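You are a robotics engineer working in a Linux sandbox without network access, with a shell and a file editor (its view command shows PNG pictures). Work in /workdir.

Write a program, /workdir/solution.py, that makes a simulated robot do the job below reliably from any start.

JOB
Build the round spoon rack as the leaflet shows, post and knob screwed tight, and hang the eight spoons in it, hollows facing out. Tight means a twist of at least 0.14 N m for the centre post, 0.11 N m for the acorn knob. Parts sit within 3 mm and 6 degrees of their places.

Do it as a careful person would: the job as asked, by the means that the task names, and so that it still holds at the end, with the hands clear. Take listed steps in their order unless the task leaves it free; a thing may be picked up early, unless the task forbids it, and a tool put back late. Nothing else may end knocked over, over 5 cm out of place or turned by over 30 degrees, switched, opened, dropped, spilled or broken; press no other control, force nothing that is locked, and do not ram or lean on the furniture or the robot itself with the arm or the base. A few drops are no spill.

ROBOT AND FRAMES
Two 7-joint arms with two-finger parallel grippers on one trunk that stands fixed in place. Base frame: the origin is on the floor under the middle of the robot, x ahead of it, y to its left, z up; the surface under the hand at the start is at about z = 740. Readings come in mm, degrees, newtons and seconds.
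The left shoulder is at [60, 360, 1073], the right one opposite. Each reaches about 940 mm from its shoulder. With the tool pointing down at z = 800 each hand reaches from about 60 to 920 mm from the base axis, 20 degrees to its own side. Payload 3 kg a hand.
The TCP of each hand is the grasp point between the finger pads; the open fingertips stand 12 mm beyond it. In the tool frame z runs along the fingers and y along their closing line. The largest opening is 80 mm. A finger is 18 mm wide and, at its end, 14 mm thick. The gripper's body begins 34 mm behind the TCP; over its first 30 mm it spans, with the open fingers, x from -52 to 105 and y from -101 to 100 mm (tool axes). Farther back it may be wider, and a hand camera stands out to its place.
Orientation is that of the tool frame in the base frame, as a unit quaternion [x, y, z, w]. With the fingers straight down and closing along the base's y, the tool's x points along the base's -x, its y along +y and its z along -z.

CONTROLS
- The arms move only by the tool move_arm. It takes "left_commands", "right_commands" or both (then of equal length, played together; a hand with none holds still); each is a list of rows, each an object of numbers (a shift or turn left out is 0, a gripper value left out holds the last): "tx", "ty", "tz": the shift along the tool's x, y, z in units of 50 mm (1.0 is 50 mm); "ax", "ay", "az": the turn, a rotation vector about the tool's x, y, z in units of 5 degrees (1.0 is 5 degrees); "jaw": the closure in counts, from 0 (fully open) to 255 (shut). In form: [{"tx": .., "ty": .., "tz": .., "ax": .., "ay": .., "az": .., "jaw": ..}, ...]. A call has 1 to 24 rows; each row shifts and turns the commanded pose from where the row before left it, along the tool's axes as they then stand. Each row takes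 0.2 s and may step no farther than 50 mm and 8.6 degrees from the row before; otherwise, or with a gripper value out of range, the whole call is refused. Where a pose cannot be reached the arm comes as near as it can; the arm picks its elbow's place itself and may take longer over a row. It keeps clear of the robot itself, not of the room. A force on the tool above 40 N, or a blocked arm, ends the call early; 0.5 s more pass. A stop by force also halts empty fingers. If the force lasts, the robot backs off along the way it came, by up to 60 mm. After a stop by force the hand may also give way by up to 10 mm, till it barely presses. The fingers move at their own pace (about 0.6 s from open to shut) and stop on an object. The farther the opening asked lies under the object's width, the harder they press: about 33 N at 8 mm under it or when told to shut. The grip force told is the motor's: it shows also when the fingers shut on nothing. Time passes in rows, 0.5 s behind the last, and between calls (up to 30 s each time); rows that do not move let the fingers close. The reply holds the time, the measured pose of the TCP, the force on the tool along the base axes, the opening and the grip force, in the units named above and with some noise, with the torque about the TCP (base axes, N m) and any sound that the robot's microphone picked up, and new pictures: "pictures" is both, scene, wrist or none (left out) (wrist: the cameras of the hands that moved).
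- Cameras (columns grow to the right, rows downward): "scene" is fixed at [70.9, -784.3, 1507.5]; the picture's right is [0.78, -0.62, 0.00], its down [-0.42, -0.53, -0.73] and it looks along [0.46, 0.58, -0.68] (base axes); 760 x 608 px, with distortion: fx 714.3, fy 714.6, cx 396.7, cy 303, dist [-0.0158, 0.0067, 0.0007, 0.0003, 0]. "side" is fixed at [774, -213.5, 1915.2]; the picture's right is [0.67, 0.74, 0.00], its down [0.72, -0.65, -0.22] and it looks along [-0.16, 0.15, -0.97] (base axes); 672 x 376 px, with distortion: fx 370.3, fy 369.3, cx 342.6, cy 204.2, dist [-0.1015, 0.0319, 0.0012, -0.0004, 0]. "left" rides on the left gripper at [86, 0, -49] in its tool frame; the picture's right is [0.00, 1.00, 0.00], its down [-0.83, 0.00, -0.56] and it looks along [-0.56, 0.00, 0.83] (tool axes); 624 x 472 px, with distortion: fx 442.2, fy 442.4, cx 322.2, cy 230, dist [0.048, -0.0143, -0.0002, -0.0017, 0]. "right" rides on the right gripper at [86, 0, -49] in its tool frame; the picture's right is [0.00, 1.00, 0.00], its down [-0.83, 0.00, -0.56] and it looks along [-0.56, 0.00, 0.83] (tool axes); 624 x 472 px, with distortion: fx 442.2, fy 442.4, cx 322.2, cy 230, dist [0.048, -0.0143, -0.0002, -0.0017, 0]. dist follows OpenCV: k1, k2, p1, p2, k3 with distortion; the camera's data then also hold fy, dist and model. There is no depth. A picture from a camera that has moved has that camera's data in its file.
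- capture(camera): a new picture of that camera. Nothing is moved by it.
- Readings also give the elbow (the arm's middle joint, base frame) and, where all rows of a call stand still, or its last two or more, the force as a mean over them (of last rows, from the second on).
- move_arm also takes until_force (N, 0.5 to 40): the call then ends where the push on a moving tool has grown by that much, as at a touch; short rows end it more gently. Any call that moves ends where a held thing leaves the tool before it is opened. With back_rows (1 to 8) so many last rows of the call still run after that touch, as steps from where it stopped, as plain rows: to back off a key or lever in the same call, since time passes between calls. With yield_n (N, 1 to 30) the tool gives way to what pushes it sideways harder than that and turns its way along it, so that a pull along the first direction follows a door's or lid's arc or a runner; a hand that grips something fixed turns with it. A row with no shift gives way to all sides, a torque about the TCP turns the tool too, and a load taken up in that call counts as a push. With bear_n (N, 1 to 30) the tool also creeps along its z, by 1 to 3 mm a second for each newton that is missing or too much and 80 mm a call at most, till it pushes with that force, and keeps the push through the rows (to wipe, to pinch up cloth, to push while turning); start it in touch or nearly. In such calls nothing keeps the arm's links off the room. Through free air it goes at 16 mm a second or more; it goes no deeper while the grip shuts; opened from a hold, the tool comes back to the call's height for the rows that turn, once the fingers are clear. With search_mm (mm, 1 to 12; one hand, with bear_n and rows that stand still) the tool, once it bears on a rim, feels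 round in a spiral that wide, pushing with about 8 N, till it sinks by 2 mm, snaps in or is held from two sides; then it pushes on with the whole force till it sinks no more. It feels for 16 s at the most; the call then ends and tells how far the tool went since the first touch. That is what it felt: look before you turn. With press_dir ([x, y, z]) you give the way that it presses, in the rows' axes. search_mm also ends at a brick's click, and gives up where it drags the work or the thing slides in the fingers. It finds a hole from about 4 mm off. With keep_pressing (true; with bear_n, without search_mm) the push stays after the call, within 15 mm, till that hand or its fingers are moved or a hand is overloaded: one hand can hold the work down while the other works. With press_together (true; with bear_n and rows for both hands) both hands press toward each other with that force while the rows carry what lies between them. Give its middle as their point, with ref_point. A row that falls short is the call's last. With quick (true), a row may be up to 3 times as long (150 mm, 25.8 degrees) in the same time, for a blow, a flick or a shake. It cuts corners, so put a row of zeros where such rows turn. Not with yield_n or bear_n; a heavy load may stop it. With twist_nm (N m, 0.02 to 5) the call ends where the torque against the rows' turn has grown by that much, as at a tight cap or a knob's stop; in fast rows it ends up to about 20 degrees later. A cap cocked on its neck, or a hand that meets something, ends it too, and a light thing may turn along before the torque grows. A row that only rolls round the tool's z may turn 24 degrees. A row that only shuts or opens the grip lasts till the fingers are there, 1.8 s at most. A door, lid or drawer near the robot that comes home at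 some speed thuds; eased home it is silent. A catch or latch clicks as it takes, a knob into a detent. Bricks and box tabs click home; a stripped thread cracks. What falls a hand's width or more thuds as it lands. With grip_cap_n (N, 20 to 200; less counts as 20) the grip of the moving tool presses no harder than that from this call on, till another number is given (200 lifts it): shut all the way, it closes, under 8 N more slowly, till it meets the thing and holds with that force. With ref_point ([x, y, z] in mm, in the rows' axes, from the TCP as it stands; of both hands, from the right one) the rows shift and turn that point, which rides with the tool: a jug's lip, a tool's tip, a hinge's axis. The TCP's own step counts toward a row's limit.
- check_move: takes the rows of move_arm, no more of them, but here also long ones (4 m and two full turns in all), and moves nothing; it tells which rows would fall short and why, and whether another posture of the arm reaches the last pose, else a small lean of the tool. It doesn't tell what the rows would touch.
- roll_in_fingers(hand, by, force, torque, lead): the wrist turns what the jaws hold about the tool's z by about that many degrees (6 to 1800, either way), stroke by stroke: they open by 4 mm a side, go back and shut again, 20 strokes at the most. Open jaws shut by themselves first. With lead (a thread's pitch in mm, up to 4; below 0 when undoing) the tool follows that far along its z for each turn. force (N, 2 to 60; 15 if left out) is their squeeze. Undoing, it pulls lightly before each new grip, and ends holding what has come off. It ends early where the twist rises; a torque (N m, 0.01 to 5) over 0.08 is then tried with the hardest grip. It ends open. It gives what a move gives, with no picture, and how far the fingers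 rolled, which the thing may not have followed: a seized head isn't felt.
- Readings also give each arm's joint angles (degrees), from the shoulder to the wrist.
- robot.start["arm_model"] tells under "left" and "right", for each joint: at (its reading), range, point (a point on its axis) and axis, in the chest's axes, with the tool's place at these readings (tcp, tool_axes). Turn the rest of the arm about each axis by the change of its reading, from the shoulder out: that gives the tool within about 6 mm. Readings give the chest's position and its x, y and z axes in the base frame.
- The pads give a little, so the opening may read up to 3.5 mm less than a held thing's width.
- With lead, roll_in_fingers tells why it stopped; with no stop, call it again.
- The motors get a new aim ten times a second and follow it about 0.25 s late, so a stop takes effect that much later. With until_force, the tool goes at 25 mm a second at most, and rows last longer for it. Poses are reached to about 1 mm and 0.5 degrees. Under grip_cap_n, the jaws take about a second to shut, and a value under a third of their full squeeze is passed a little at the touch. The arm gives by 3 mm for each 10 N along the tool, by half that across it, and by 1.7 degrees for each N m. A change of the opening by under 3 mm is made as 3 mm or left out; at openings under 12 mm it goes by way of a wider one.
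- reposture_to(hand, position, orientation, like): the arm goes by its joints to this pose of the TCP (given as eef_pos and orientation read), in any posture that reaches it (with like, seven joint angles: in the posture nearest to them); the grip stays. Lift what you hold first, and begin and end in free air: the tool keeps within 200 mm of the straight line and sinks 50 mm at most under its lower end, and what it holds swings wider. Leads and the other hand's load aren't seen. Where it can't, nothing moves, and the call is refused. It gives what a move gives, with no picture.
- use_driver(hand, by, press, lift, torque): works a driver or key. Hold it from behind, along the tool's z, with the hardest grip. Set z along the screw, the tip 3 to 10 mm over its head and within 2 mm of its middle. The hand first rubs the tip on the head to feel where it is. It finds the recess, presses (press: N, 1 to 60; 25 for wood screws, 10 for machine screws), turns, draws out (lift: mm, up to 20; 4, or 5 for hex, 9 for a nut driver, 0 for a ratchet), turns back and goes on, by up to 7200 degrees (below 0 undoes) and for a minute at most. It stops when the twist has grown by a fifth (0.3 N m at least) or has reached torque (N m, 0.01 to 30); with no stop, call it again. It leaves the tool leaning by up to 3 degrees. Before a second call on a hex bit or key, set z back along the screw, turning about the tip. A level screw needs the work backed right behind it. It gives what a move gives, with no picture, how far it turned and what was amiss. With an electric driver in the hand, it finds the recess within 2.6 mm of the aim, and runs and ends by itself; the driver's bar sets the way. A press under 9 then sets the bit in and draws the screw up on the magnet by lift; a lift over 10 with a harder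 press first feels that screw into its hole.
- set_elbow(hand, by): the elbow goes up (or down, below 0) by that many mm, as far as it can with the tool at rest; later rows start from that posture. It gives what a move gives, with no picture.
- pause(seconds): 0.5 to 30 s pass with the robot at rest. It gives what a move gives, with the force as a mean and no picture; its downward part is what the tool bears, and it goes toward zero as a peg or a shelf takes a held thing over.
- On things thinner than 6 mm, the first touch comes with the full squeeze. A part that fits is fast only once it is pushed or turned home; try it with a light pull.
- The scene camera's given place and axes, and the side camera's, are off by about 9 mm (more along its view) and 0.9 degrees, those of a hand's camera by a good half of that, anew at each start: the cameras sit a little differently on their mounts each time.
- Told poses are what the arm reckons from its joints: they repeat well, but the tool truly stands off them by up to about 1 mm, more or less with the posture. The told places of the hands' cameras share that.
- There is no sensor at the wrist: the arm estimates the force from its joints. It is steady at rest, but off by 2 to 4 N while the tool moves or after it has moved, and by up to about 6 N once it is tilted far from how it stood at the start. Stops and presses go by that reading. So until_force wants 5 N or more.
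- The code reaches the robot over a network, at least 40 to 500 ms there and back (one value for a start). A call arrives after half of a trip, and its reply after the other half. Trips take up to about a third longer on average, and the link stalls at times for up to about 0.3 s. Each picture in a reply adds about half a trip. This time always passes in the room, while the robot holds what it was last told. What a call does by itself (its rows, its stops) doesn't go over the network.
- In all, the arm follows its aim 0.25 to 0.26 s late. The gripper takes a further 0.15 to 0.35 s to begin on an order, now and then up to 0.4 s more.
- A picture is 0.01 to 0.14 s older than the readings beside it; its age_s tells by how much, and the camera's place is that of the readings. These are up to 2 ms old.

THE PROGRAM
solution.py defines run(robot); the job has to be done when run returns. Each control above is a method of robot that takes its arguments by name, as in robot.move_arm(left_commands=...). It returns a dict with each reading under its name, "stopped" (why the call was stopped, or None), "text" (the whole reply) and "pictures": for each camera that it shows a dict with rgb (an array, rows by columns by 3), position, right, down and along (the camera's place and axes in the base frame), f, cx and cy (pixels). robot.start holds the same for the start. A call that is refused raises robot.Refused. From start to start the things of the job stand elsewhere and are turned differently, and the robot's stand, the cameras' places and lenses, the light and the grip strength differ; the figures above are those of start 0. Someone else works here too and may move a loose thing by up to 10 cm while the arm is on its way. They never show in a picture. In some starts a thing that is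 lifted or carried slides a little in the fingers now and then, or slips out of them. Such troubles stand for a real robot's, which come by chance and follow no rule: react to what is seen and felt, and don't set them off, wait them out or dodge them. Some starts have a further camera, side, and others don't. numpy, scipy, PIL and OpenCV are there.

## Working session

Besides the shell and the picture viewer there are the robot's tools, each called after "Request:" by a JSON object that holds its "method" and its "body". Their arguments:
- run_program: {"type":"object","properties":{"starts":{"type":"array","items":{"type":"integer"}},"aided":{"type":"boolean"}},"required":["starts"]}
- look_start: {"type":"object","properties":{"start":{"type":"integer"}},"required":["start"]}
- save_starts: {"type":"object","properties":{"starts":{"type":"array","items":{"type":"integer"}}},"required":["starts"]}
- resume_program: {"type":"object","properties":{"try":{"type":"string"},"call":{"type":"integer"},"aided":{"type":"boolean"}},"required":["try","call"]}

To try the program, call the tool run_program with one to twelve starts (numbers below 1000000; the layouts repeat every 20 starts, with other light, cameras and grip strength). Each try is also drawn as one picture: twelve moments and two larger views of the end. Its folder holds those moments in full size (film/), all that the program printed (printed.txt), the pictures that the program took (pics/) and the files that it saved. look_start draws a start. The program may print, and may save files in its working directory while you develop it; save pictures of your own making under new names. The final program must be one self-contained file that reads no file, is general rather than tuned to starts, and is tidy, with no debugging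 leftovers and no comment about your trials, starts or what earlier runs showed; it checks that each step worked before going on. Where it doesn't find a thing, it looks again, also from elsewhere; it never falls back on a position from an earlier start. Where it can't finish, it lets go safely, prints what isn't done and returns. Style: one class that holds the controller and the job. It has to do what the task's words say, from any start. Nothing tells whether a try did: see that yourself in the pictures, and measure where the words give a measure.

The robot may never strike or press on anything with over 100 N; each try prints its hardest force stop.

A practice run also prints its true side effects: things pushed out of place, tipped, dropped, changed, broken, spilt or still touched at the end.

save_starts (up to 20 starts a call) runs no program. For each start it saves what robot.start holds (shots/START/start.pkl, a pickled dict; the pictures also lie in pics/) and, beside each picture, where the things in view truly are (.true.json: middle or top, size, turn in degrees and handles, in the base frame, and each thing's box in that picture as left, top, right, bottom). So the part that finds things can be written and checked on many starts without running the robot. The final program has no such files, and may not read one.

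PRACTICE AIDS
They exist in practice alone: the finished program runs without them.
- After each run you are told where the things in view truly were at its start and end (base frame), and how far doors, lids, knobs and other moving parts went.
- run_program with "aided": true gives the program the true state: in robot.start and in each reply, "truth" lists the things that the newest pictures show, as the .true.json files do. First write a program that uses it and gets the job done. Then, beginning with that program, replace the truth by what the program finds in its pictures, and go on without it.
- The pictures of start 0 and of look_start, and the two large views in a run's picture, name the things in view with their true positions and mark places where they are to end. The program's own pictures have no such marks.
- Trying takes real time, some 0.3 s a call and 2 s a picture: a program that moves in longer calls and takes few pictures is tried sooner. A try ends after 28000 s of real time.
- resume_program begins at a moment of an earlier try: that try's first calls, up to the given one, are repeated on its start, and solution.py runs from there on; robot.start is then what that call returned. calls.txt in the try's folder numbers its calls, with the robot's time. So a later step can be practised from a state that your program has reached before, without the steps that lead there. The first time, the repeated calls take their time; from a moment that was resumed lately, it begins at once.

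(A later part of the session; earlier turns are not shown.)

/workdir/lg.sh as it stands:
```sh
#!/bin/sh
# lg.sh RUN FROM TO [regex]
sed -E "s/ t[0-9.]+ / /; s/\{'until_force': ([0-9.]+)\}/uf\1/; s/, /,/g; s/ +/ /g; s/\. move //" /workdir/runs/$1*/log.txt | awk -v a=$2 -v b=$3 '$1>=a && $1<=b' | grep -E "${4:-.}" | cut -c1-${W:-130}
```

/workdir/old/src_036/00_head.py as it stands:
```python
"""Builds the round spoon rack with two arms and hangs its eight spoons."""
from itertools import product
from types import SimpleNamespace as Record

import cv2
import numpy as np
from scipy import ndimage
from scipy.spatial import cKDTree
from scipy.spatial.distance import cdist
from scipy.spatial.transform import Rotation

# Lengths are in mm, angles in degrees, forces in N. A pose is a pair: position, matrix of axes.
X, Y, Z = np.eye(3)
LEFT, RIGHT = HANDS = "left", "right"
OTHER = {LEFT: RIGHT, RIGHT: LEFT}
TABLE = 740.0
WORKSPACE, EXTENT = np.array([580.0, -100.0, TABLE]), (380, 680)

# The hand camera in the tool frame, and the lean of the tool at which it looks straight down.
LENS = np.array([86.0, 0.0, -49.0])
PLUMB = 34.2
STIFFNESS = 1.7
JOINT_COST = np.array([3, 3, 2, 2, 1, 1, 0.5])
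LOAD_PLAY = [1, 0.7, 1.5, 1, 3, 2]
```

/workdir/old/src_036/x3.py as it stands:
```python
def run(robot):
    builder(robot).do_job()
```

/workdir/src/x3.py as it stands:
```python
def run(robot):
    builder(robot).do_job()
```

```bash
cd /workdir && n=$(grep 'passed its limit' runs/036_start41/log.txt | awk '{print $1}'); W=170 ./lg.sh 036_start41 $((n-14)) $((n+4)) | grep -v 'close_on'; grep -c 'passed its limit' runs/036*/log.txt
```

```text
 135 . repo r [331.0,-559.5,1149.3] F[-0.6,-0.9,-1.5] Tz0.15 w45.8 q[-17,-42,-15,144,-11,78,-26] 
 135 > grasp left spoon ([287.7,114.6,757.5],<x152.4 z[57.3,1.2,0.0]>) ((0.00,<x-178.8 z[0.0,0.0,-57.3]>),(2.40,<x-178.8 z[-0.3,11.9,-56.0]>),(2.40,<x-178.8 z[0.3,-11.9,-
 136 l [329.9,559.8,1150.5] F[-0.3,-1.1,-2.0] Tz0.14 w21.7 q[-20,-42,-13,144,-9,78,-28] 
 137 . repo l [459.3,364.5,996.8] F[-1.1,0.8,-1.8] Tz-0.07 w21.7 q[-11,-20,14,152,-7,49,8] 
 138 . repo l [356.8,116.4,844.7] F[-0.9,1.3,-2.3] Tz0.27 w21.7 q[4,2,35,159,-3,19,43] 
 140 l [356.9,115.1,815.0] F[0.1,-1.0,-0.7] Tz0.25 w21.7 q[6,9,29,158,-17,14,53] 
 140 > home_in left [0.0,0.0,0.0] [357.8,115.1,760.0] <x-178.7 z[0.0,0.0,-57.3]> (14,6,0)
 141 l [357.9,115.0,773.9] F[-0.8,-0.1,-1.9] Tz0.27 w21.7 q[17,18,16,155,-32,9,64] uf14 
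 142 l [357.4,115.1,766.3] F[-0.5,-0.4,-1.2] Tz0.26 w21.7 q[19,20,13,154,-33,8,66] uf14 
 143 l [357.9,115.3,759.9] F[-0.2,0.8,-1.0] Tz0.15 w21.7 q[20,21,11,154,-35,7,67] uf14 
 143 < home_in = [358.2,115.1,760.0]
 144 l [357.8,115.4,759.9] F[-0.2,0.7,-1.2] Tz0.16 w10.1 q[20,21,11,154,-35,7,67] 
 145 l [358.2,115.5,790.0] F[-1.2,0.0,-1.6] Tz0.06 w10.1 q[12,15,21,156,-27,11,60] 
 146 l [358.3,115.5,825.0] F[-0.4,0.5,-3.9] Tz0.0 w10.1 q[5,7,32,158,-13,16,50] 
 146 > set_down left
 146 > put_down left [480.0,60.0,740.0] ((1.50,751.00,<x31.1 z[-28.7,-49.6,0.0]>),(1.00,751.00,<x61.1 z[-0.0,-57.3,0.0]>),(0.50,751.00,<x91.1 z[28.7,-49.6,0.0]>),(0.00,75
 147 . repo l [492.6,436.3,823.8] F[0.0,0.4,-2.4] Tz0.35 w10.1 q[-10,12,0,149,1,19,-41] 
 148 l [493.1,436.1,775.7] F[-1.2,1.1,-2.3] Tz0.21 w10.1 q[-10,21,0,147,1,12,-41] 
 148 > lower left [493.0,436.0,753.4] 6
 149 l [493.1,436.1,752.9] F[0.0,-0.5,-1.6] Tz0.21 w10.1 q[-10,25,0,146,1,9,-41] uf6 STOP stopped in row 6 (left hand): the force on the tool passed its limit at 40 N (th
 150 l [493.1,436.2,752.9] F[-0.4,0.0,-1.4] Tz0.21 w10.1 q[-10,25,0,146,1,9,-41] 
 150 < lower = -0.50
 150 > let_go left 60 spare=20
 151 l [493.1,436.2,752.9] F[0.0,-0.2,-1.3] Tz0.18 w30.1 q[-10,25,0,146,1,9,-41] 
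 152 l [492.6,436.1,812.7] F[-0.2,-0.9,-2.3] Tz0.02 w30.1 q[-10,14,0,148,1,18,-41] 
 152 > hemmed_in
 152 < hemmed_in = (([470.4,143.3,763.8],<x77.2 z[57.1,-5.3,0.3]>))
 152 > bring_near spoon ([470.4,143.3,763.8],<x77.2 z[57.1,-5.3,0.3]>)
 152 > grasp left spoon ([470.4,143.3,763.8],<x77.2 z[57.1,-5.3,0.3]>) ((0.00,<x174.7 z[0.0,0.0,-57.3]>),(2.40,<x174.7 z[1.1,11.9,-56.0]>),(2.40,<x174.7 z[-1.1,-11.9,-56.
 153 l [492.7,436.1,812.8] F[-0.4,-1.2,-2.3] Tz0.04 w22.0 q[-10,14,0,148,1,18,-41] 
runs/036_start41/log.txt:1
runs/036_start42/log.txt:0
runs/036_start43/log.txt:0
runs/036_start44/log.txt:0
runs/036_start45/log.txt:0
runs/036_start46/log.txt:0
runs/036_start47/log.txt:0
runs/036_start48/log.txt:0
runs/036_start49/log.txt:0
runs/036_start50/log.txt:0
runs/036_start51/log.txt:0
runs/036_start52/log.txt:0
```

```bash
cd /workdir && ls src && wc -l src/*.py && cat mk.sh && cat x3.py && cat x_dev.py
```

```text
00_head.py
10_geom.py
15_parts.py
20_vision.py
30_motion.py
40_look.py
50_hands.py
60_job.py
x1.py
x2.py
x3.py
x4.py
x_common.py
x_dev.py
x_survey.py
   28 src/00_head.py
  155 src/10_geom.py
  108 src/15_parts.py
  350 src/20_vision.py
  255 src/30_motion.py
  171 src/40_look.py
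  236 src/50_hands.py
  336 src/60_job.py
    8 src/x1.py
   27 src/x2.py
    2 src/x3.py
   19 src/x4.py
   23 src/x_common.py
   74 src/x_dev.py
   17 src/x_survey.py
 1809 total
#!/bin/sh
cd /workdir/src; cat [0-9]*.py "$@" > ../solution.py; cd ..; python3 -m py_compile solution.pycat: x3.py: No such file or directory
```

```bash
cd /workdir && cat src/00_head.py src/10_geom.py src/15_parts.py
```

```text
"""Builds the round spoon rack with two arms and hangs its eight spoons."""
from contextlib import suppress
from itertools import product
from types import SimpleNamespace as Record

import cv2
import numpy as np
from scipy import ndimage
from scipy.spatial import cKDTree
from scipy.spatial.distance import cdist
from scipy.spatial.transform import Rotation

# Lengths are in mm, angles in degrees, forces in N. A pose is a pair: position, matrix of axes.
X, Y, Z = np.eye(3)
LEFT, RIGHT = HANDS = "left", "right"
OTHER = {LEFT: RIGHT, RIGHT: LEFT}
TABLE = 740.0
WORKSPACE, EXTENT = np.array([580.0, -100.0, TABLE]), (380, 680)

# The hand camera in the tool frame, and the lean of the tool at which it looks straight down.
LENS = np.array([86.0, 0.0, -49.0])
PLUMB = 34.2
STIFFNESS = 1.7
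JOINT_COST = np.array([3, 3, 2, 2, 1, 1, 0.5])
# How far from its limits each joint should stay, and how far the elbow may swing out.
JOINT_MARGIN = np.array([25, 25, 25, 10, 25, 25, 25])
ELBOW_SWING = 65.0
LOAD_PLAY = [1, 0.7, 1.5, 1, 3, 2]


# ---------------------------------------------------------------- geometry and the arms

def turn(axis, degrees):
    return Rotation.from_rotvec(np.multiply.outer(degrees, axis), degrees=True).as_matrix()


def unit(vector):
    return vector / np.linalg.norm(vector, axis=-1, keepdims=True)


def length(vector):
    return np.linalg.norm(vector, axis=-1)


def toward(heading):
    return turn(Z, heading)[..., 0]


def heading_of(vector):
    return np.degrees(np.arctan2(vector[..., 1], vector[..., 0]))


def wrapped(angle, period=360.0):
    return (angle + period / 2) % period - period / 2


def ring(radius, count, first=0.0):
    return radius * toward(first + np.arange(count) * 360.0 / count)


def placed(points, pose):
    return points @ pose[1].T + pose[0]


def chained(frame, pose):
    return placed(pose[0], frame), frame[1] @ pose[1]


def relative(frame, pose):
    return (pose[0] - frame[0]) @ frame[1], frame[1].T @ pose[1]


def tilt_of(axes):
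    return np.degrees(np.arccos(np.clip(axes[2, 2], -1, 1)))


def facing(heading, lean=0.0):
    """Tool axes with the fingers down and the camera looking toward the heading.

    A lean of PLUMB points the camera straight down, one of -90 the fingers along the heading.
    """
    return turn(Z, heading) @ turn(Y, lean) @ np.diag([-1.0, 1.0, -1.0])


def viewpoint(target, distance, heading, lean):
    """The tool pose at which the hand camera has the target in the middle of its picture."""
    axes = facing(heading, lean)
    return target - axes @ (LENS + distance * turn(Y, -PLUMB) @ Z), axes


def rows_of(steps):
    """Rows for steps (shift, turn) in the tool frame, cut to tenths so that no rounding error piles up."""
    steps = np.diff(np.round(np.cumsum(steps, 0), 1), axis=0, prepend=0) / [50, 50, 50, 5, 5, 5]
    return [dict(zip(("tx", "ty", "tz", "ax", "ay", "az"), step)) for step in steps.tolist()]


def read_arm(start, hand):
    """The arm's joints in the base frame, with balls (link, centre, radius) that cover it."""
    model = start["arm_model"][hand]
    chest, frame = np.array(start["chest position"]), np.array(start["chest axes"])
    point, axis = np.array(model["point"]) @ frame + chest, unit(np.array(model["axis"]) @ frame)
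    tcp = np.array(model["tcp"]) @ frame + chest
    tool = Rotation.from_matrix((np.array(model["tool_axes"]) @ frame).T).as_matrix()
    fore = axis[4] * np.sign(axis[4] @ (point[4] - point[3]))
    balls = [(2, point[1] + share * (point[2] - point[1]), 70) for share in (0.5, 0.75, 1)]
    balls += [(4, point[4] - back * fore, 62) for back in (384, 320, 260, 200)]
    for side in (-1, 1):
        balls.append((2, point[3] + side * 45 * axis[3], 65))
        balls += [(4, point[4] - back * fore + side * out * axis[5], radius)
                  for back, out, radius in ((150, 45, 55), (80, 72, 50), (0, 72, 58))]
    balls.append((5, point[4], 55))
    balls += [(5, tcp - back * tool[:, 2], 50) for back in (190, 240)]
    across = np.linspace(-82, 82, 9)
    hand_balls = [(0, y, -55, 22) for y in across] + [(x, y, -78, 22) for x in (-10, 10) for y in across]
    hand_balls += [(0, 0, -130, 48), (0, -62, -128, 32), (0, 62, -128, 32), (-36, 0, -58, 22), (-36, 0, -80, 22),
                   (93, 0, -59, 21), (68, 0, -80, 12), (46, 0, -97, 12)]
    balls += [(6, tcp + tool @ ball[:3], ball[3]) for ball in hand_balls]
    link, centre, radius = map(np.array, zip(*balls))
    low, high = np.array(model["range"]).T
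    return Record(at=np.array(model["at"]), low=low, high=high, point=point, axis=axis, tcp=tcp, tool=tool,
                  link=link, centre=centre, radius=radius)


def link_moves(arm, postures):
    """How each of the seven links is turned and shifted in each posture, against the model."""
    axes, shift, moves = np.eye(3), np.zeros(3), []
    for joint in range(7):
        step = turn(arm.axis[joint], postures[:, joint] - arm.at[joint])
        shift = shift + (axes @ (arm.point[joint] - step @ arm.point[joint])[..., None])[..., 0]
        axes = axes @ step
        moves.append((axes, shift))
    return (np.stack(part, 1) for part in zip(*moves))


def tool_poses(arm, postures):
    axes, shift = link_moves(arm, postures)
    return axes[:, 6] @ arm.tcp + shift[:, 6], axes[:, 6] @ arm.tool


def body_balls(arm, postures, extra=()):
    """Centres (posture, ball, xyz) and radii of the arm's balls and of more in the tool frame."""
    extra = np.reshape(extra, (-1, 4))
    link = np.r_[arm.link, np.full(len(extra), 6)]
    centre = np.r_[arm.centre, arm.tcp + extra[:, :3] @ arm.tool.T]
    axes, shift = link_moves(arm, postures)
    return (axes[:, link] @ centre[..., None])[..., 0] + shift[:, link], np.r_[arm.radius, extra[:, 3]]


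def solve_postures(arm, positions, orientations, postures, steps, ease=0.0):
    """Damped least squares from the given postures; ease draws the joints off their limits."""
    middle, half = (arm.low + arm.high) / 2, (arm.high - arm.low) / 2
    for step in range(steps + 1):
        axes, shift = link_moves(arm, postures)
        tcp = axes[:, 6] @ arm.tcp + shift[:, 6]
        twist = Rotation.from_matrix(orientations @ (axes[:, 6] @ arm.tool).swapaxes(1, 2)).as_rotvec()
        error = np.c_[(positions - tcp) / 300, twist]
        if step == steps:
            return postures, 300 * length(error)
        joints = (axes @ arm.axis[..., None])[..., 0]
        levers = tcp[:, None] - (axes @ arm.point[..., None])[..., 0] - shift
        gain = np.concatenate([np.cross(joints, levers) / 300, joints], 2)
        inverse = gain @ np.linalg.inv(gain.swapaxes(1, 2) @ gain + 1e-3 * np.eye(6))
        change = inverse @ error[..., None]
        if ease and step < steps - 6:
            used = (postures - middle) / half
            wish = -ease * (3 * used ** 7 * [1, 1, 1, 0.1, 1, 1, 1] + 0.15 * used * [1, 0, 1, 0, 1, 0, 0])[..., None]
            change += wish - inverse @ (gain.swapaxes(1, 2) @ wish)
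        change *= np.minimum(1, 0.4 / (np.abs(change).max(1, keepdims=True) + 1e-9))
        postures = np.clip(postures + np.degrees(change[..., 0]), arm.low, arm.high)


def box(centre, half, axes=np.eye(3), rounding=0.0):
    return Record(centre=np.array(centre, float), half=np.array(half, float), axes=axes, rounding=rounding)


def drum(place, radius, bottom, top):
    return box([place[0], place[1], (bottom + top) / 2], [0, 0, (top - bottom) / 2], rounding=radius)


def distance_to(solid, points):
    beyond = np.abs((points - solid.centre) @ solid.axes) - solid.half
    around = length(np.maximum(beyond[..., :2], 0)) - solid.rounding
    return np.hypot(np.maximum(around, 0), np.maximum(beyond[..., 2], 0))


# ---------------------------------------------------------------- the parts, each with z along its axis

def turned(*profile):
    """Convex pieces of a turned part from (height, radius) pairs."""
    rings = [ring(radius, 48 if radius > 20 else 24) + height * Z for height, radius in profile]
    return [np.r_[low, high] for low, high in zip(rings, rings[1:])]


def brick(xs, ys, zs):
    return np.array(list(product(xs, ys, zs)), float)


def standing(headings=(0,)):
    return [(TABLE, turn(Z, heading)) for heading in headings]


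def lying(height, step, dip=0.0, roll=0.0):
    return [(TABLE + height, turn(Z, heading) @ turn(Y, 90 + dip) @ turn(Z, roll)) for heading in range(0, 360, step)]


def part(name, pieces, shade, rests, bulk=(), count=1, marks=(), mark=None, upper=None, lower=None, step=1):
    """A kind of part.

    rests are the ways in which it may lie on the table, and bulk the cylinders (from, to, radius) that
    cover it. marks are small spots of another hue; mark gives the way the hue differs and their radius.
    upper and lower tell where (place on its axis, width) it is held when upright and when lying.
    It fits its place again after each turn by step.
    """
    points = np.concatenate(pieces)
    spread = length(points[:, :2])
    return Record(name=name, pieces=pieces, shade=shade, rests=rests, bulk=bulk, count=count,
                  marks=np.reshape(marks, (-1, 3)), mark=mark, upper=upper, lower=lower, step=step,
                  middle=np.average(points, 0, spread ** 2), radius=spread.max(), height=points[:, 2].max())


TRAY = TABLE + 17.5
NAIL, DIAMOND = (-1, 2.2), (1, 2.1)
HALF_SPINDLE = [(0, 2.5), (1.5, 3.5), (10, 3.5), (10, 6.6), (13, 6.6), (15.5, 4.8), (18, 5.9), (21.5, 4.4), (29, 6.4),
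                (34, 4.8), (36.8, 6.9)]
BOWL = np.concatenate([ring(1, 32) @ np.array([[0, 18, 0], [0, 0, 27.5], [0, 0, 0]]) * size + [depth, 0, 128.5]
                       for depth, size in ((3, 1), (0, 0.96), (-4, 0.78), (-7, 0.4))])

FOOT = part("foot", turned((0, 65), (8, 65), (14, 50), (26, 21), (36, 11), (68, 17.5), (98, 10), (111, 9), (120, 22),
                           (125, 22), (125, 3.9), (157, 3.9), (159, 2.7)),
            "solid", [standing()], [(0, 30, 65), (30, 159, 22)])
WHEEL = part("wheel", turned((0, 96), (12, 96)), "red", [standing()], [(0, 12, 98), (12, 26, 18)],
             marks=np.r_[ring(32, 16), ring(66, 16), ring(82, 8, 22.5)] + 12 * Z, mark=NAIL, upper=(26, 36))
CROWN = part("crown", turned((0, 61), (10, 61)), "red", [standing()], [(0, 10, 63), (10, 22, 18)],
             marks=ring(32, 16) + 10 * Z, mark=NAIL, upper=(23.8, 36), step=45)
POST = part("post", turned((0, 14), (10, 14), (15, 10.8), (21, 13), (27, 10.8), (32, 14), (42, 14),
                           (42, 3.7), (69, 3.7), (72, 2.2)),
            "wood", [lying(14, 10), standing()], [(0, 72, 14)], upper=(43, 28), lower=(6, 28))
KNOB = part("knob", turned((0, 14), (14, 14), (17.5, 8.5), (23, 11.3), (27, 12), (31, 10.3), (40, 2)),
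            "wood", [lying(16, 15, dip=8), standing()], [(0, 40, 14)], upper=(16, 28), lower=(3, 28))
SPINDLE = part("spindle", turned(*HALF_SPINDLE, *[(76 - z, r) for z, r in HALF_SPINDLE[::-1]]),
               "pale", [lying(6.5, 6)[:30]], [(0, 76, 6.5)], 8, upper=(66, 13), lower=(18, 13))
# A spoon's origin is the end of its handle, and its hollow faces along x.
SPOON = part("spoon", [brick((-2.7, 2.7), (-5.4, 5.4), (0.8, 102)), brick((-4.2, 4.2), (-8.8, 8.8), (92, 97)), BOWL],
             "pale", [lying(TRAY - TABLE, 5, roll=180)], [(0, 100, 7), (105, 156, 18)], 8,
             [(3, 0, z) for z in (26, 38, 50, 62)], DIAMOND, upper=(133.5, 36), lower=(70, 11), step=360)
# A spoon rests on a tray, or on the table with its hollow up or down: the height of its origin, and its axes.
SPOON_RESTS = [SPOON.rests[0][0], *lying(2.7, 360, dip=-2.7, roll=180), *lying(3.5, 360)]
BLOCK = part("block", [brick((-82, 82), (-40, 40), (0, 16))], "wood", [standing(range(0, 180, 6))], [(0, 16, 42)])
LEAFLET_EDGE = part("leaflet", [brick((0, 40), (-213, 213), (0, 1))], "solid", [standing(range(-40, 41, 3))])

# The nails that show once the crown is on.
CAGE = part("cage", WHEEL.pieces, "red", [], marks=np.r_[CROWN.marks + 68 * Z, WHEEL.marks[16:]], mark=NAIL)

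KINDS = WHEEL, CROWN, FOOT, BLOCK, SPOON, POST, KNOB, SPINDLE

BLOCK_HOLES = brick((-63, -21, 21, 63), (-22, 22), (6,))
WHEEL_HEIGHT, STUD_LENGTH = 125.0, 34.0
# How far from the rack's axis a thing has to lie for a hand to get down to it beside the wheel.
HAND_ROOM = 205.0
TENON, HANDLE, THREAD = 10.0, 92.0, 8.0
# The pitch of each thread and the angle through which it runs to its stop.
THREADS = {"post": (2.0, 1440.0), "knob": (1.25, 2160.0)}
FIRST_STROKE, TWIST = 260.0, 15.0
# Where the parts belong, in the frame of the wheel on its foot.
SEATS = {"foot": [(-WHEEL_HEIGHT * Z, np.eye(3))], "wheel": [(0 * Z, np.eye(3))], "post": [(26 * Z, np.eye(3))],
         "crown": [(68 * Z, np.eye(3))], "knob": [(90 * Z, np.eye(3))],
         "spindle": [(spoke + (12 - TENON) * Z, np.eye(3)) for spoke in ring(50, 8, 22.5)],
         "spoon": [(spoke + (12 - HANDLE) * Z, turn(Z, heading_of(spoke))) for spoke in ring(82, 8)]}
# Where a spoon may be brought before it goes over its slot, in the frame of its seat, best first.
GATES = np.array([[45, 0, HANDLE + 40], [0, 0, HANDLE + 70], [45, 0, HANDLE + 20]])
# The spots around a measured place at which a part is tried, in turn.
TRIALS = np.r_[np.zeros((2, 3)), ring(1.3, 2), ring(1.3, 2, 90), ring(2.0, 4, 45)]


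def solids_of(shape, pose):
    return [box(placed((low + high) / 2 * Z, pose), [45 * (shape is BLOCK), 0, (high - low) / 2], pose[1], radius)
            for low, high, radius in shape.bulk]


def balls_of(shape, pose):
    return [(*placed(spoke + z * Z, pose), min(radius, 18)) for low, high, radius in shape.bulk
            for z in np.linspace(low + 6, high - 6, 1 + int((high - low) / 18))
            for spoke in (ring(radius - 18, 16) if radius > 18 else np.zeros((1, 3)))]


def is_upright(pose):
    return pose[1][2, 2] > 0.8


def bearing(pose):
    return heading_of(pose[1][:, 0 if is_upright(pose) else 2])
```

```bash
cd /workdir && cat src/30_motion.py src/40_look.py
```

```text
class Trouble(Exception):
    """A step did not work."""


class OutOfReach(Trouble):
    """A hand cannot get to where it is needed."""


class RackBuilder:
    """The controller of both arms and the job."""

    def __init__(self, robot):
        self.robot = robot
        self.now = robot.start
        self.arm = {hand: read_arm(robot.start, hand) for hand in HANDS}
        self.aim = {hand: self.pose(hand) for hand in HANDS}
        self.mount = {hand: np.zeros(6) for hand in HANDS}
        self.table = {}
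        self.held = {hand: None for hand in HANDS}
        self.loose = {shape.name: [] for shape in KINDS}
        self.built = []
        self.rack = None
        self.leaflet = []
        self.ground = None
        self.stale = False
        self.calibrated = False
        self.driven = {}
        self.tight = []
        self.spun = 0.0
        self.random = np.random.default_rng(0)

    # ------------------------------------------------------------ readings and plain moves

    def pose(self, hand):
        return np.array(self.now[hand + "_eef_pos"]), Rotation.from_quat(self.now[hand + "_orientation"]).as_matrix()

    def posture(self, hand):
        return np.array(self.now[hand + "_joint angles"])

    def width(self, hand):
        return self.now[hand + "_width"]

    def force(self, hand):
        return np.array(self.now[hand + "_contact_force"])

    def send(self, hand, rows, **options):
        """Plays rows on one hand and tells whether they ran to their end."""
        for first in range(0, len(rows), 24):
            self.now = self.robot.move_arm(**{hand + "_commands": rows[first:first + 24]}, **options)
            if self.now["stopped"]:
                break
        return not self.now["stopped"]

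    def move(self, hand, position=None, axes=None, step=45.0, rest=0, **options):
        """Moves the tool in a straight line, step mm a row, and tells whether it got through."""
        start, start_axes = self.aim[hand]
        position = start if position is None else np.array(position, float)
        axes = start_axes if axes is None else axes
        swing = Rotation.from_matrix(start_axes.T @ axes).as_rotvec(degrees=True)
        count = max(1, int(np.ceil(max(length(position - start) / step, length(swing) / 8))))
        steps = [np.r_[(position - start) @ start_axes @ turn(swing, row / count), swing] / count for row in range(count)]
        through = self.send(hand, rows_of(steps) + [{}] * rest, **options)
        self.keep_aim(hand, position, axes)
        self.check_hold(hand)
        return through

    def check_hold(self, hand):
        held = self.held[hand]
        if held and self.width(hand) < held.width - 5:
            self.held[hand], self.stale = None, True
            raise Trouble(f"the {held.shape.name} slipped out of the {hand} hand")

    def keep_aim(self, hand, position, axes):
        """Takes the pose as the commanded one, but the measured pose if the hand did not get there."""
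        true_position, true_axes = self.pose(hand)
        askew = np.degrees(Rotation.from_matrix(axes.T @ true_axes).magnitude())
        missed = self.now["stopped"] or length(true_position - position) > 16 or askew > 3
        self.aim[hand] = (true_position, true_axes) if missed else (position, axes)

    def shift(self, hand, offset, **options):
        return self.move(hand, self.aim[hand][0] + offset, **options)

    def roll(self, hand, degrees, step=20.0, lead=0.0):
        """Turns the tool about its fingers, clockwise when they point down; it advances by lead in each turn."""
        position, axes = self.aim[hand]
        count, advance = int(np.ceil(abs(degrees) / step)), lead * degrees / 360
        through = self.send(hand, rows_of([np.r_[advance * Z, degrees * Z] / count] * count))
        self.keep_aim(hand, position + advance * axes[:, 2], axes @ turn(Z, degrees))
        if not through:
            raise Trouble(f"the {hand} hand was stopped while it turned")

    def home_in(self, hand, point, target, axes, heights):
        """Brings a point of the tool frame down over the target, working off what the joints' friction leaves.

        Gives the position to command for the point to be at the target.
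        """
        aim = target - axes @ point
        for height in heights:
            if not self.move(hand, aim + height * Z, axes, step=5, rest=1, until_force=14):
                raise Trouble(f"the {hand} hand met something on its way down")
            aim = aim + np.clip(target - placed(point, self.pose(hand)), -1.5, 1.5) * [1, 1, 0]
        return aim

    def lower(self, hand, goal, force):
        """Pushes down to the goal till it meets the force twice at one height, and eases off.

        Gives the way that is left.
        """
        height = np.inf
        for _ in range(5):
            through = self.move(hand, goal - force / STIFFNESS * Z, step=5, until_force=force)
            height, before = self.pose(hand)[0][2], height
            if through or before - height < 0.8 or height < goal[2] + 1:
                break
        self.move(hand, np.r_[goal[:2], height])
        return self.pose(hand)[0][2] - goal[2]

    def jaws(self, hand, width):
        self.send(hand, [{"jaw": float(np.clip(255 * (1 - width / 80), 0, 255))}])
        return self.width(hand)

    # ------------------------------------------------------------ ways through the room

    def solids(self, but=()):
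        """What stands on the table, but for the named kinds of loose parts and the rack."""
        things = [(shape, pose) for shape in KINDS if shape.name not in but for pose in self.loose[shape.name]]
        if "rack" not in but:
            things += [(shape, chained(self.rack, pose)) for shape, pose in self.built]
        return self.leaflet + [solid for shape, pose in things for solid in solids_of(shape, pose)]

    def carried(self, hand, opening=None):
        """Balls in the tool frame that cover the fingers and what they hold."""
        out = (self.width(hand) if opening is None else opening) / 2 + 7
        fingers = [(0, side * out, z, 9) for side in (-1, 1) for z in (3, -14, -30)]
        return fingers + (balls_of(self.held[hand].shape, self.held[hand].pose) if self.held[hand] else [])

    def clearance(self, hand, postures, extra=(), but=()):
        """The least gap in each posture to the table, the things on it, the trunk and the other arm."""
        centres, radii = body_balls(self.arm[hand], postures, extra)
        gaps = np.minimum(centres[..., 2] - TABLE, distance_to(drum([-30, 0], 190, 0, 1800), centres))
        low = centres[..., 2] - radii < TABLE + 330
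        for solid in self.solids(but):
            gaps[low] = np.minimum(gaps[low], distance_to(solid, centres[low]))
        other = OTHER[hand]
        if other not in but:
            (others,), other_radii = body_balls(self.arm[other], self.posture(other)[None],
                                                self.carried(other) if extra else ())
            apart = cdist(centres.reshape(-1, 3), others) - other_radii
            gaps = np.minimum(gaps, apart.min(1).reshape(gaps.shape))
        return (gaps - radii).min(1)

    def rate(self, hand, options, but=(), tries=10):
        """Ranks options (cost, poses) by how well the arm can pass through their poses in straight lines.

        The fingers and their load have to be clear only at the first pose. Gives (cost, number of the
        option, first posture) for each option that is in reach and clear.
        """
        arm, here = self.arm[hand], self.posture(hand)
        count = len(options) * tries
        seeds = arm.at + self.random.normal(size=(count, 7)) * [30, 20, 40, 20, 50, 25, 0]
        seeds[:, 6] = self.random.uniform(arm.low[6], arm.high[6], count)
        seeds[::tries] = here
        postures = np.clip(seeds, arm.low, arm.high)
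        cost = np.repeat([float(option[0]) for option in options], tries)
        for leg in range(len(options[0][1])):
            positions, axes = (np.repeat([option[1][leg][part] for option in options], tries, 0) for part in (0, 1))
            postures, miss = solve_postures(arm, positions, axes, postures, *((12,) if leg else (40, 0.5)))
            if not leg:
                first = postures
                cost += np.abs(first - here) @ JOINT_COST / 200 + (first[:, 2] / 45) ** 2
            room = (np.minimum(postures - arm.low, arm.high - postures) / JOINT_MARGIN).min(1)
            gap = self.clearance(hand, postures, () if leg else self.carried(hand), but)
            cost += 6 * np.maximum(0, 1 - room) ** 2 + np.maximum(0, 30 - gap) ** 2 / (300 if leg else 100)
            cost[(miss > 1) | (room < 0.2) | (gap < 2) | (np.abs(first[:, 2]) > ELBOW_SWING)] = np.inf
        best = cost.reshape(-1, tries).argmin(1) + tries * np.arange(len(options))
        return sorted(((cost[i], i // tries, first[i]) for i in best if np.isfinite(cost[i])), key=lambda r: r[0])

    def reach(self, hand, options, but=()):
        """Takes the hand to the first pose of the best option, whose number it gives."""
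        for _ in range(2):
            for _, number, posture in self.rate(hand, options, but)[:4]:
                if self.travel(hand, posture, options[number][1][0]):
                    return number
        raise OutOfReach(f"the {hand} hand finds no way to {np.round(options[0][1][-1][0])}")

    def route(self, hand, goal):
        """Postures between which the joints can go straight from here to the goal, or None."""
        arm, here = self.arm[hand], self.posture(hand)
        carried = self.carried(hand)
        ends = np.minimum(25, self.clearance(hand, np.array([here, goal]), carried) - 2)

        def clear(a, b):
            way = np.linspace(a, b, int(np.abs(b - a).max() / 3) + 3)
            tcp = tool_poses(arm, np.r_[[here, goal], way])[0]
            gone = length(tcp[2:, None] - tcp[:2])
            return np.all(self.clearance(hand, way, carried) >= np.minimum(25, (ends + gone / 8).min(1)))

        def span(*stops):
            return length(np.diff([here, *stops, goal], axis=0) * JOINT_COST).sum()

        if clear(here, goal):
            return [goal]
        count = 150
        around = here + (goal - here) * self.random.choice([0, 0.25, 0.5, 0.75, 1], (count, 1))
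        positions, axes = tool_poses(arm, around)
        positions += self.random.uniform([-1, -0.6, 0], [0.3, 0.6, 1.2], (count, 3)) * self.random.uniform(40, 300, (count, 1))
        stops = solve_postures(arm, positions, axes, around, 12)[0]
        stops = np.clip(stops, arm.low + 6, arm.high - 6)
        stops = sorted(stops[self.clearance(hand, stops, carried) > 30], key=span)[:70]
        early, late = [], []
        for stop in stops:
            before, after = clear(here, stop), clear(stop, goal)
            if before and after:
                return [stop, goal]
            early += [stop] * bool(before)
            late += [stop] * bool(after)
        for a, b in sorted(product(early, late), key=lambda pair: span(*pair))[:150]:
            if clear(a, b):
                return [a, b, goal]
        return None

    def travel(self, hand, goal, pose):
        """Goes to a posture and its pose by a clear route, and tells whether it got there."""
        arm, stops = self.arm[hand], self.route(hand, goal)
        if stops is None:
            return False
        while stops:
            here = self.posture(hand)
            positions, axes = tool_poses(arm, np.linspace(here, stops[0], 9))
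            bulge = length(positions - np.linspace(positions[0], positions[-1], 9)).max()
            if bulge < 60 and positions[:, 2].min() > min(positions[[0, -1], 2]) - 30:
                position, orientation = pose if len(stops) == 1 else (positions[-1], axes[-1])
                try:
                    self.now = self.robot.reposture_to(
                        hand=hand, position=np.array(position, float).tolist(), like=stops[0].tolist(),
                        orientation=Rotation.from_matrix(orientation).as_quat().tolist())
                except self.robot.Refused:
                    if np.abs(stops[0] - here).max() < 20:
                        return False
                else:
                    self.keep_aim(hand, position, orientation)
                    self.check_hold(hand)
                    if self.now["stopped"]:
                        return False
                    stops.pop(0)
                    continue
            stops.insert(0, (here + stops[0]) / 2)
        return True

    def park(self, hand):
        place = np.array([330, 560 if hand == LEFT else -560, 1150.0])
        if length(self.pose(hand)[0] - place) > 20:
            self.reach(hand, [(0, [(place, facing(0))])])

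    # ------------------------------------------------------------ looking

    def picture(self, hand):
        return self.robot.capture(camera=hand)["pictures"][hand]

    def look(self, hand):
        return read_view(self.picture(hand), self.mount[hand], self.table[hand])

    def aim_camera(self, hand, target, distance, heading=None, lean=PLUMB):
        """Points the hand's camera at the target, as nearly in the wanted way as it can."""
        swings = (0, -30, 30, -60, 60, -90, 90) if heading is None else (0, -15, 15, -30, 30)
        self.reach(hand, [(abs(swing) / (60 if heading is None else 10) + abs(more_lean) / 8 + farther / 40,
                           [viewpoint(target, distance + farther, (heading or 0) + swing, lean + more_lean)])
                          for swing in swings for more_lean in (0, -12, -24) for farther in (0, 60, 120)])

    def sweep(self):
        """Pictures of the whole table, each with the hand that took it."""
        pictures = []
        for hand, rows in ((LEFT, (350, 50)), (RIGHT, (-200, -520))):
            self.park(OTHER[hand])
            for y, xs in zip(rows, ((420, 750), (750, 420))):
                for x in xs:
                    self.aim_camera(hand, np.array([x, y, TABLE]), 490, heading=0)
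                    pictures.append((hand, self.picture(hand)))
        return pictures

    def read_views(self, pictures):
        return [read_view(picture, self.mount[hand], self.table[hand]) for hand, picture in pictures]

    def mounted(self, shape):
        return [seat for other, seat in self.built if other is shape]

    def open_seats(self, shape):
        return [seat for seat in SEATS[shape.name] if all(length(seat[0] - full[0]) > 1 for full in self.mounted(shape))]

    def spot(self, shape, views, middle, reach, slack=0.0):
        """Finds the loose parts of one kind around the middle and notes them in place of what was noted there."""
        count = shape.count - len(self.mounted(shape)) - sum(bool(held) and held.shape is shape for held in self.held.values())
        taken = self.solids(but=(shape.name, "spindle") if shape is BLOCK else (shape.name,))
        poses = [pose for rests in shape.rests for pose in candidates(shape, views, rests, middle, reach, taken)]
        stored = [(hole, np.eye(3)) for block in self.loose["block"] for hole in placed(BLOCK_HOLES, block)]
        found = recognise(shape, stored * (shape is SPINDLE), views)
        found = (found + recognise(shape, poses * (len(found) < count), views, slack))[:count]
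        unseen = [pose for pose in self.loose[shape.name]
                  if np.any(np.abs(placed(shape.middle, pose) - middle)[:2] > np.subtract(reach, 10))
                  and all(length(pose[0] - other[0]) > 20 for other in found)]
        self.loose[shape.name] = (found + unseen)[:count]
        return found

    def take_stock(self, views):
        """Notes the loose parts and the free ground that views of the whole table show."""
        self.loose, self.stale = {shape.name: [] for shape in KINDS}, False
        for shape in KINDS:
            if len(self.mounted(shape)) < shape.count:
                self.spot(shape, views, WORKSPACE, EXTENT)
        places, maps = level_maps(views, TABLE, WORKSPACE, EXTENT, 4)
        self.ground = places, 4 * ndimage.distance_transform_edt(ndimage.binary_closing(maps["table"] > 0.5))

    def survey(self):
        """Calibrates both hand cameras and notes what lies on the table."""
        pictures = self.sweep()
        self.table = {hand: table_colour([picture for taker, picture in pictures if taker == hand]) for hand in HANDS}
        views = self.read_views(pictures)
        self.take_stock(views)
        for edge, axes in candidates(LEAFLET_EDGE, views, *LEAFLET_EDGE.rests, [800, -100], [220, 380])[:1]:
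            leaning = axes @ turn(Y, 30)
            self.leaflet = [box(edge + 150 * leaning[:, 2], [8, 235, 160], leaning)]
        self.calibrate_camera(RIGHT, WHEEL, [8, 8, 0.5, 0.1, 0.1, 3])
        self.calibrate_camera(LEFT, SPOON, [8, 8, 6, 1, 1, 3])
        self.take_stock(self.read_views(pictures))
        self.calibrated = True

    def calibrate_camera(self, hand, shape, play):
        """Works out the camera's mount from views of the marks on parts of one kind."""
        self.park(OTHER[hand])
        for _ in range(3):
            self.search(shape, hand, slack=8)
            poses = sorted(self.loose[shape.name], key=lambda pose: pose[0][0])[:4]
            target = np.mean([placed(shape.marks.mean(0), pose) for pose in poses], 0)
            sightings = []
            for distance, heading, lean in ((280, 0, PLUMB), (210, 60, 20), (220, 0, 0), (210, -70, 20), (170, 0, 28)):
                try:
                    self.aim_camera(hand, target, distance, heading, lean)
                except OutOfReach:
                    continue
                view = self.look(hand)
                matches = [match_on_table(shape, pose, view, slack=10) for pose in poses]
                sightings.append((view, [alike(shape, match.pose, pose) if match.marks >= 4 else None
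                                         for match, pose in zip(matches, poses)]))
            result = calibrate(shape, poses, sightings, play)
            if result.met >= 36 and result.share > 0.85:
                self.mount[hand] = result.mount
                return
        raise Trouble(f"the {hand} camera could not be calibrated")

    def search(self, shape, hand, near=None, slack=0.0, anywhere=False):
        """Looks for a kind of part from above where it was last seen, then all over the table."""
        known = self.loose[shape.name]
        if near is None and known:
            near = placed(shape.middle, known[0])
        if near is not None and not anywhere:
            for looker in (hand, OTHER[hand]):
                try:
                    self.park(OTHER[looker])
                    self.aim_camera(looker, np.r_[near[:2], TABLE], 360)
                except OutOfReach:
                    continue
                views = [self.look(looker)]
                if shape is SPINDLE:
                    self.spot(BLOCK, views, near, 170)
                if self.spot(shape, views, near, 130, slack):
                    return
                break
        self.take_stock(self.read_views(self.sweep()))
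        if not self.loose[shape.name]:
            raise Trouble(f"no {shape.name} is to be seen")

    def see_load(self, hand, view):
        """Measures how the held part sits in the fingers."""
        held, tool = self.held[hand], self.pose(hand)
        pivot, best = chained(tool, (held.pivot, np.eye(3))), None
        for slide, pitch in product((0, 5, -5, 11), (0, 4, -4, 9, -9)):
            guess = nudged(chained(tool, held.taken), np.r_[-slide * tool[1][2], 0, pitch, 0], pivot)
            match = fit(held.shape, guess, [view], LOAD_PLAY, pivot)
            match.worth = match.outline + match.marks / 10 - (abs(slide) + abs(pitch)) / 200
            best = match if best is None or match.worth > best.worth else best
            if best.worth > {"spindle": 0.8, "spoon": 1.05}.get(held.shape.name, 0.45):
                break
        if convincing(held.shape, best, nails=4):
            held.pose = relative(tool, best.pose)
        return best

    def see_rack(self, view, turns=(0,), guess=None):
        """Measures where the mounted wheel is, which may have been turned clockwise by about one of the angles."""
        def off(axes, other):
            return heading_of(other[:, 0] @ axes)

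        place, axes = guess or self.rack
        shape = CAGE if self.mounted(CROWN) else WHEEL
        matches = [fit(shape, (place, axes @ turn(Z, -angle)), [view], [3, 3, 0.3, 0, 0, 2]) for angle in turns]
        matches = [match for match, angle in zip(matches, turns)
                   if match.marks >= 4 and abs(off(match.pose[1], axes) - angle) < 5]
        if not matches:
            return False
        place, axes = max(matches, key=lambda match: match.marks - abs(wrapped(off(match.pose[1], self.rack[1]), 45)) / 30).pose
        found = alike(WHEEL, (np.r_[place[:2], TABLE + WHEEL_HEIGHT], axes), self.rack)
        self.spun += off(found[1], self.rack[1])
        self.rack = found
        return True

    def find_rack(self):
        """Looks for the rack from above, or at a slant under its crown, and gives the view."""
        shape, lean, more = (CAGE, 15, 90) if self.mounted(CROWN) else (WHEEL, PLUMB, 0)
        self.park(LEFT)
        for distance, heading in ((250 + more, None), (400, 40), (400, -40)):
            self.aim_camera(RIGHT, self.rack[0], distance, heading, lean)
            view = self.look(RIGHT)
            guess = nail_pattern(shape, view, self.rack[0][2], self.rack[0], 150)
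            if guess and self.see_rack(view, (0, 22.5), guess):
                return view
        raise Trouble("the wheel is not to be seen on its foot")

    def check_rack(self):
        """Measures the rack's place from where the right hand is, and gives the view."""
        view = self.look(RIGHT)
        if not self.see_rack(view, (0, 4, -4)):
            self.shift(RIGHT, 50 * Z, step=15)
            self.find_rack()
            raise Trouble("the rack is not where it was")
        return view
```

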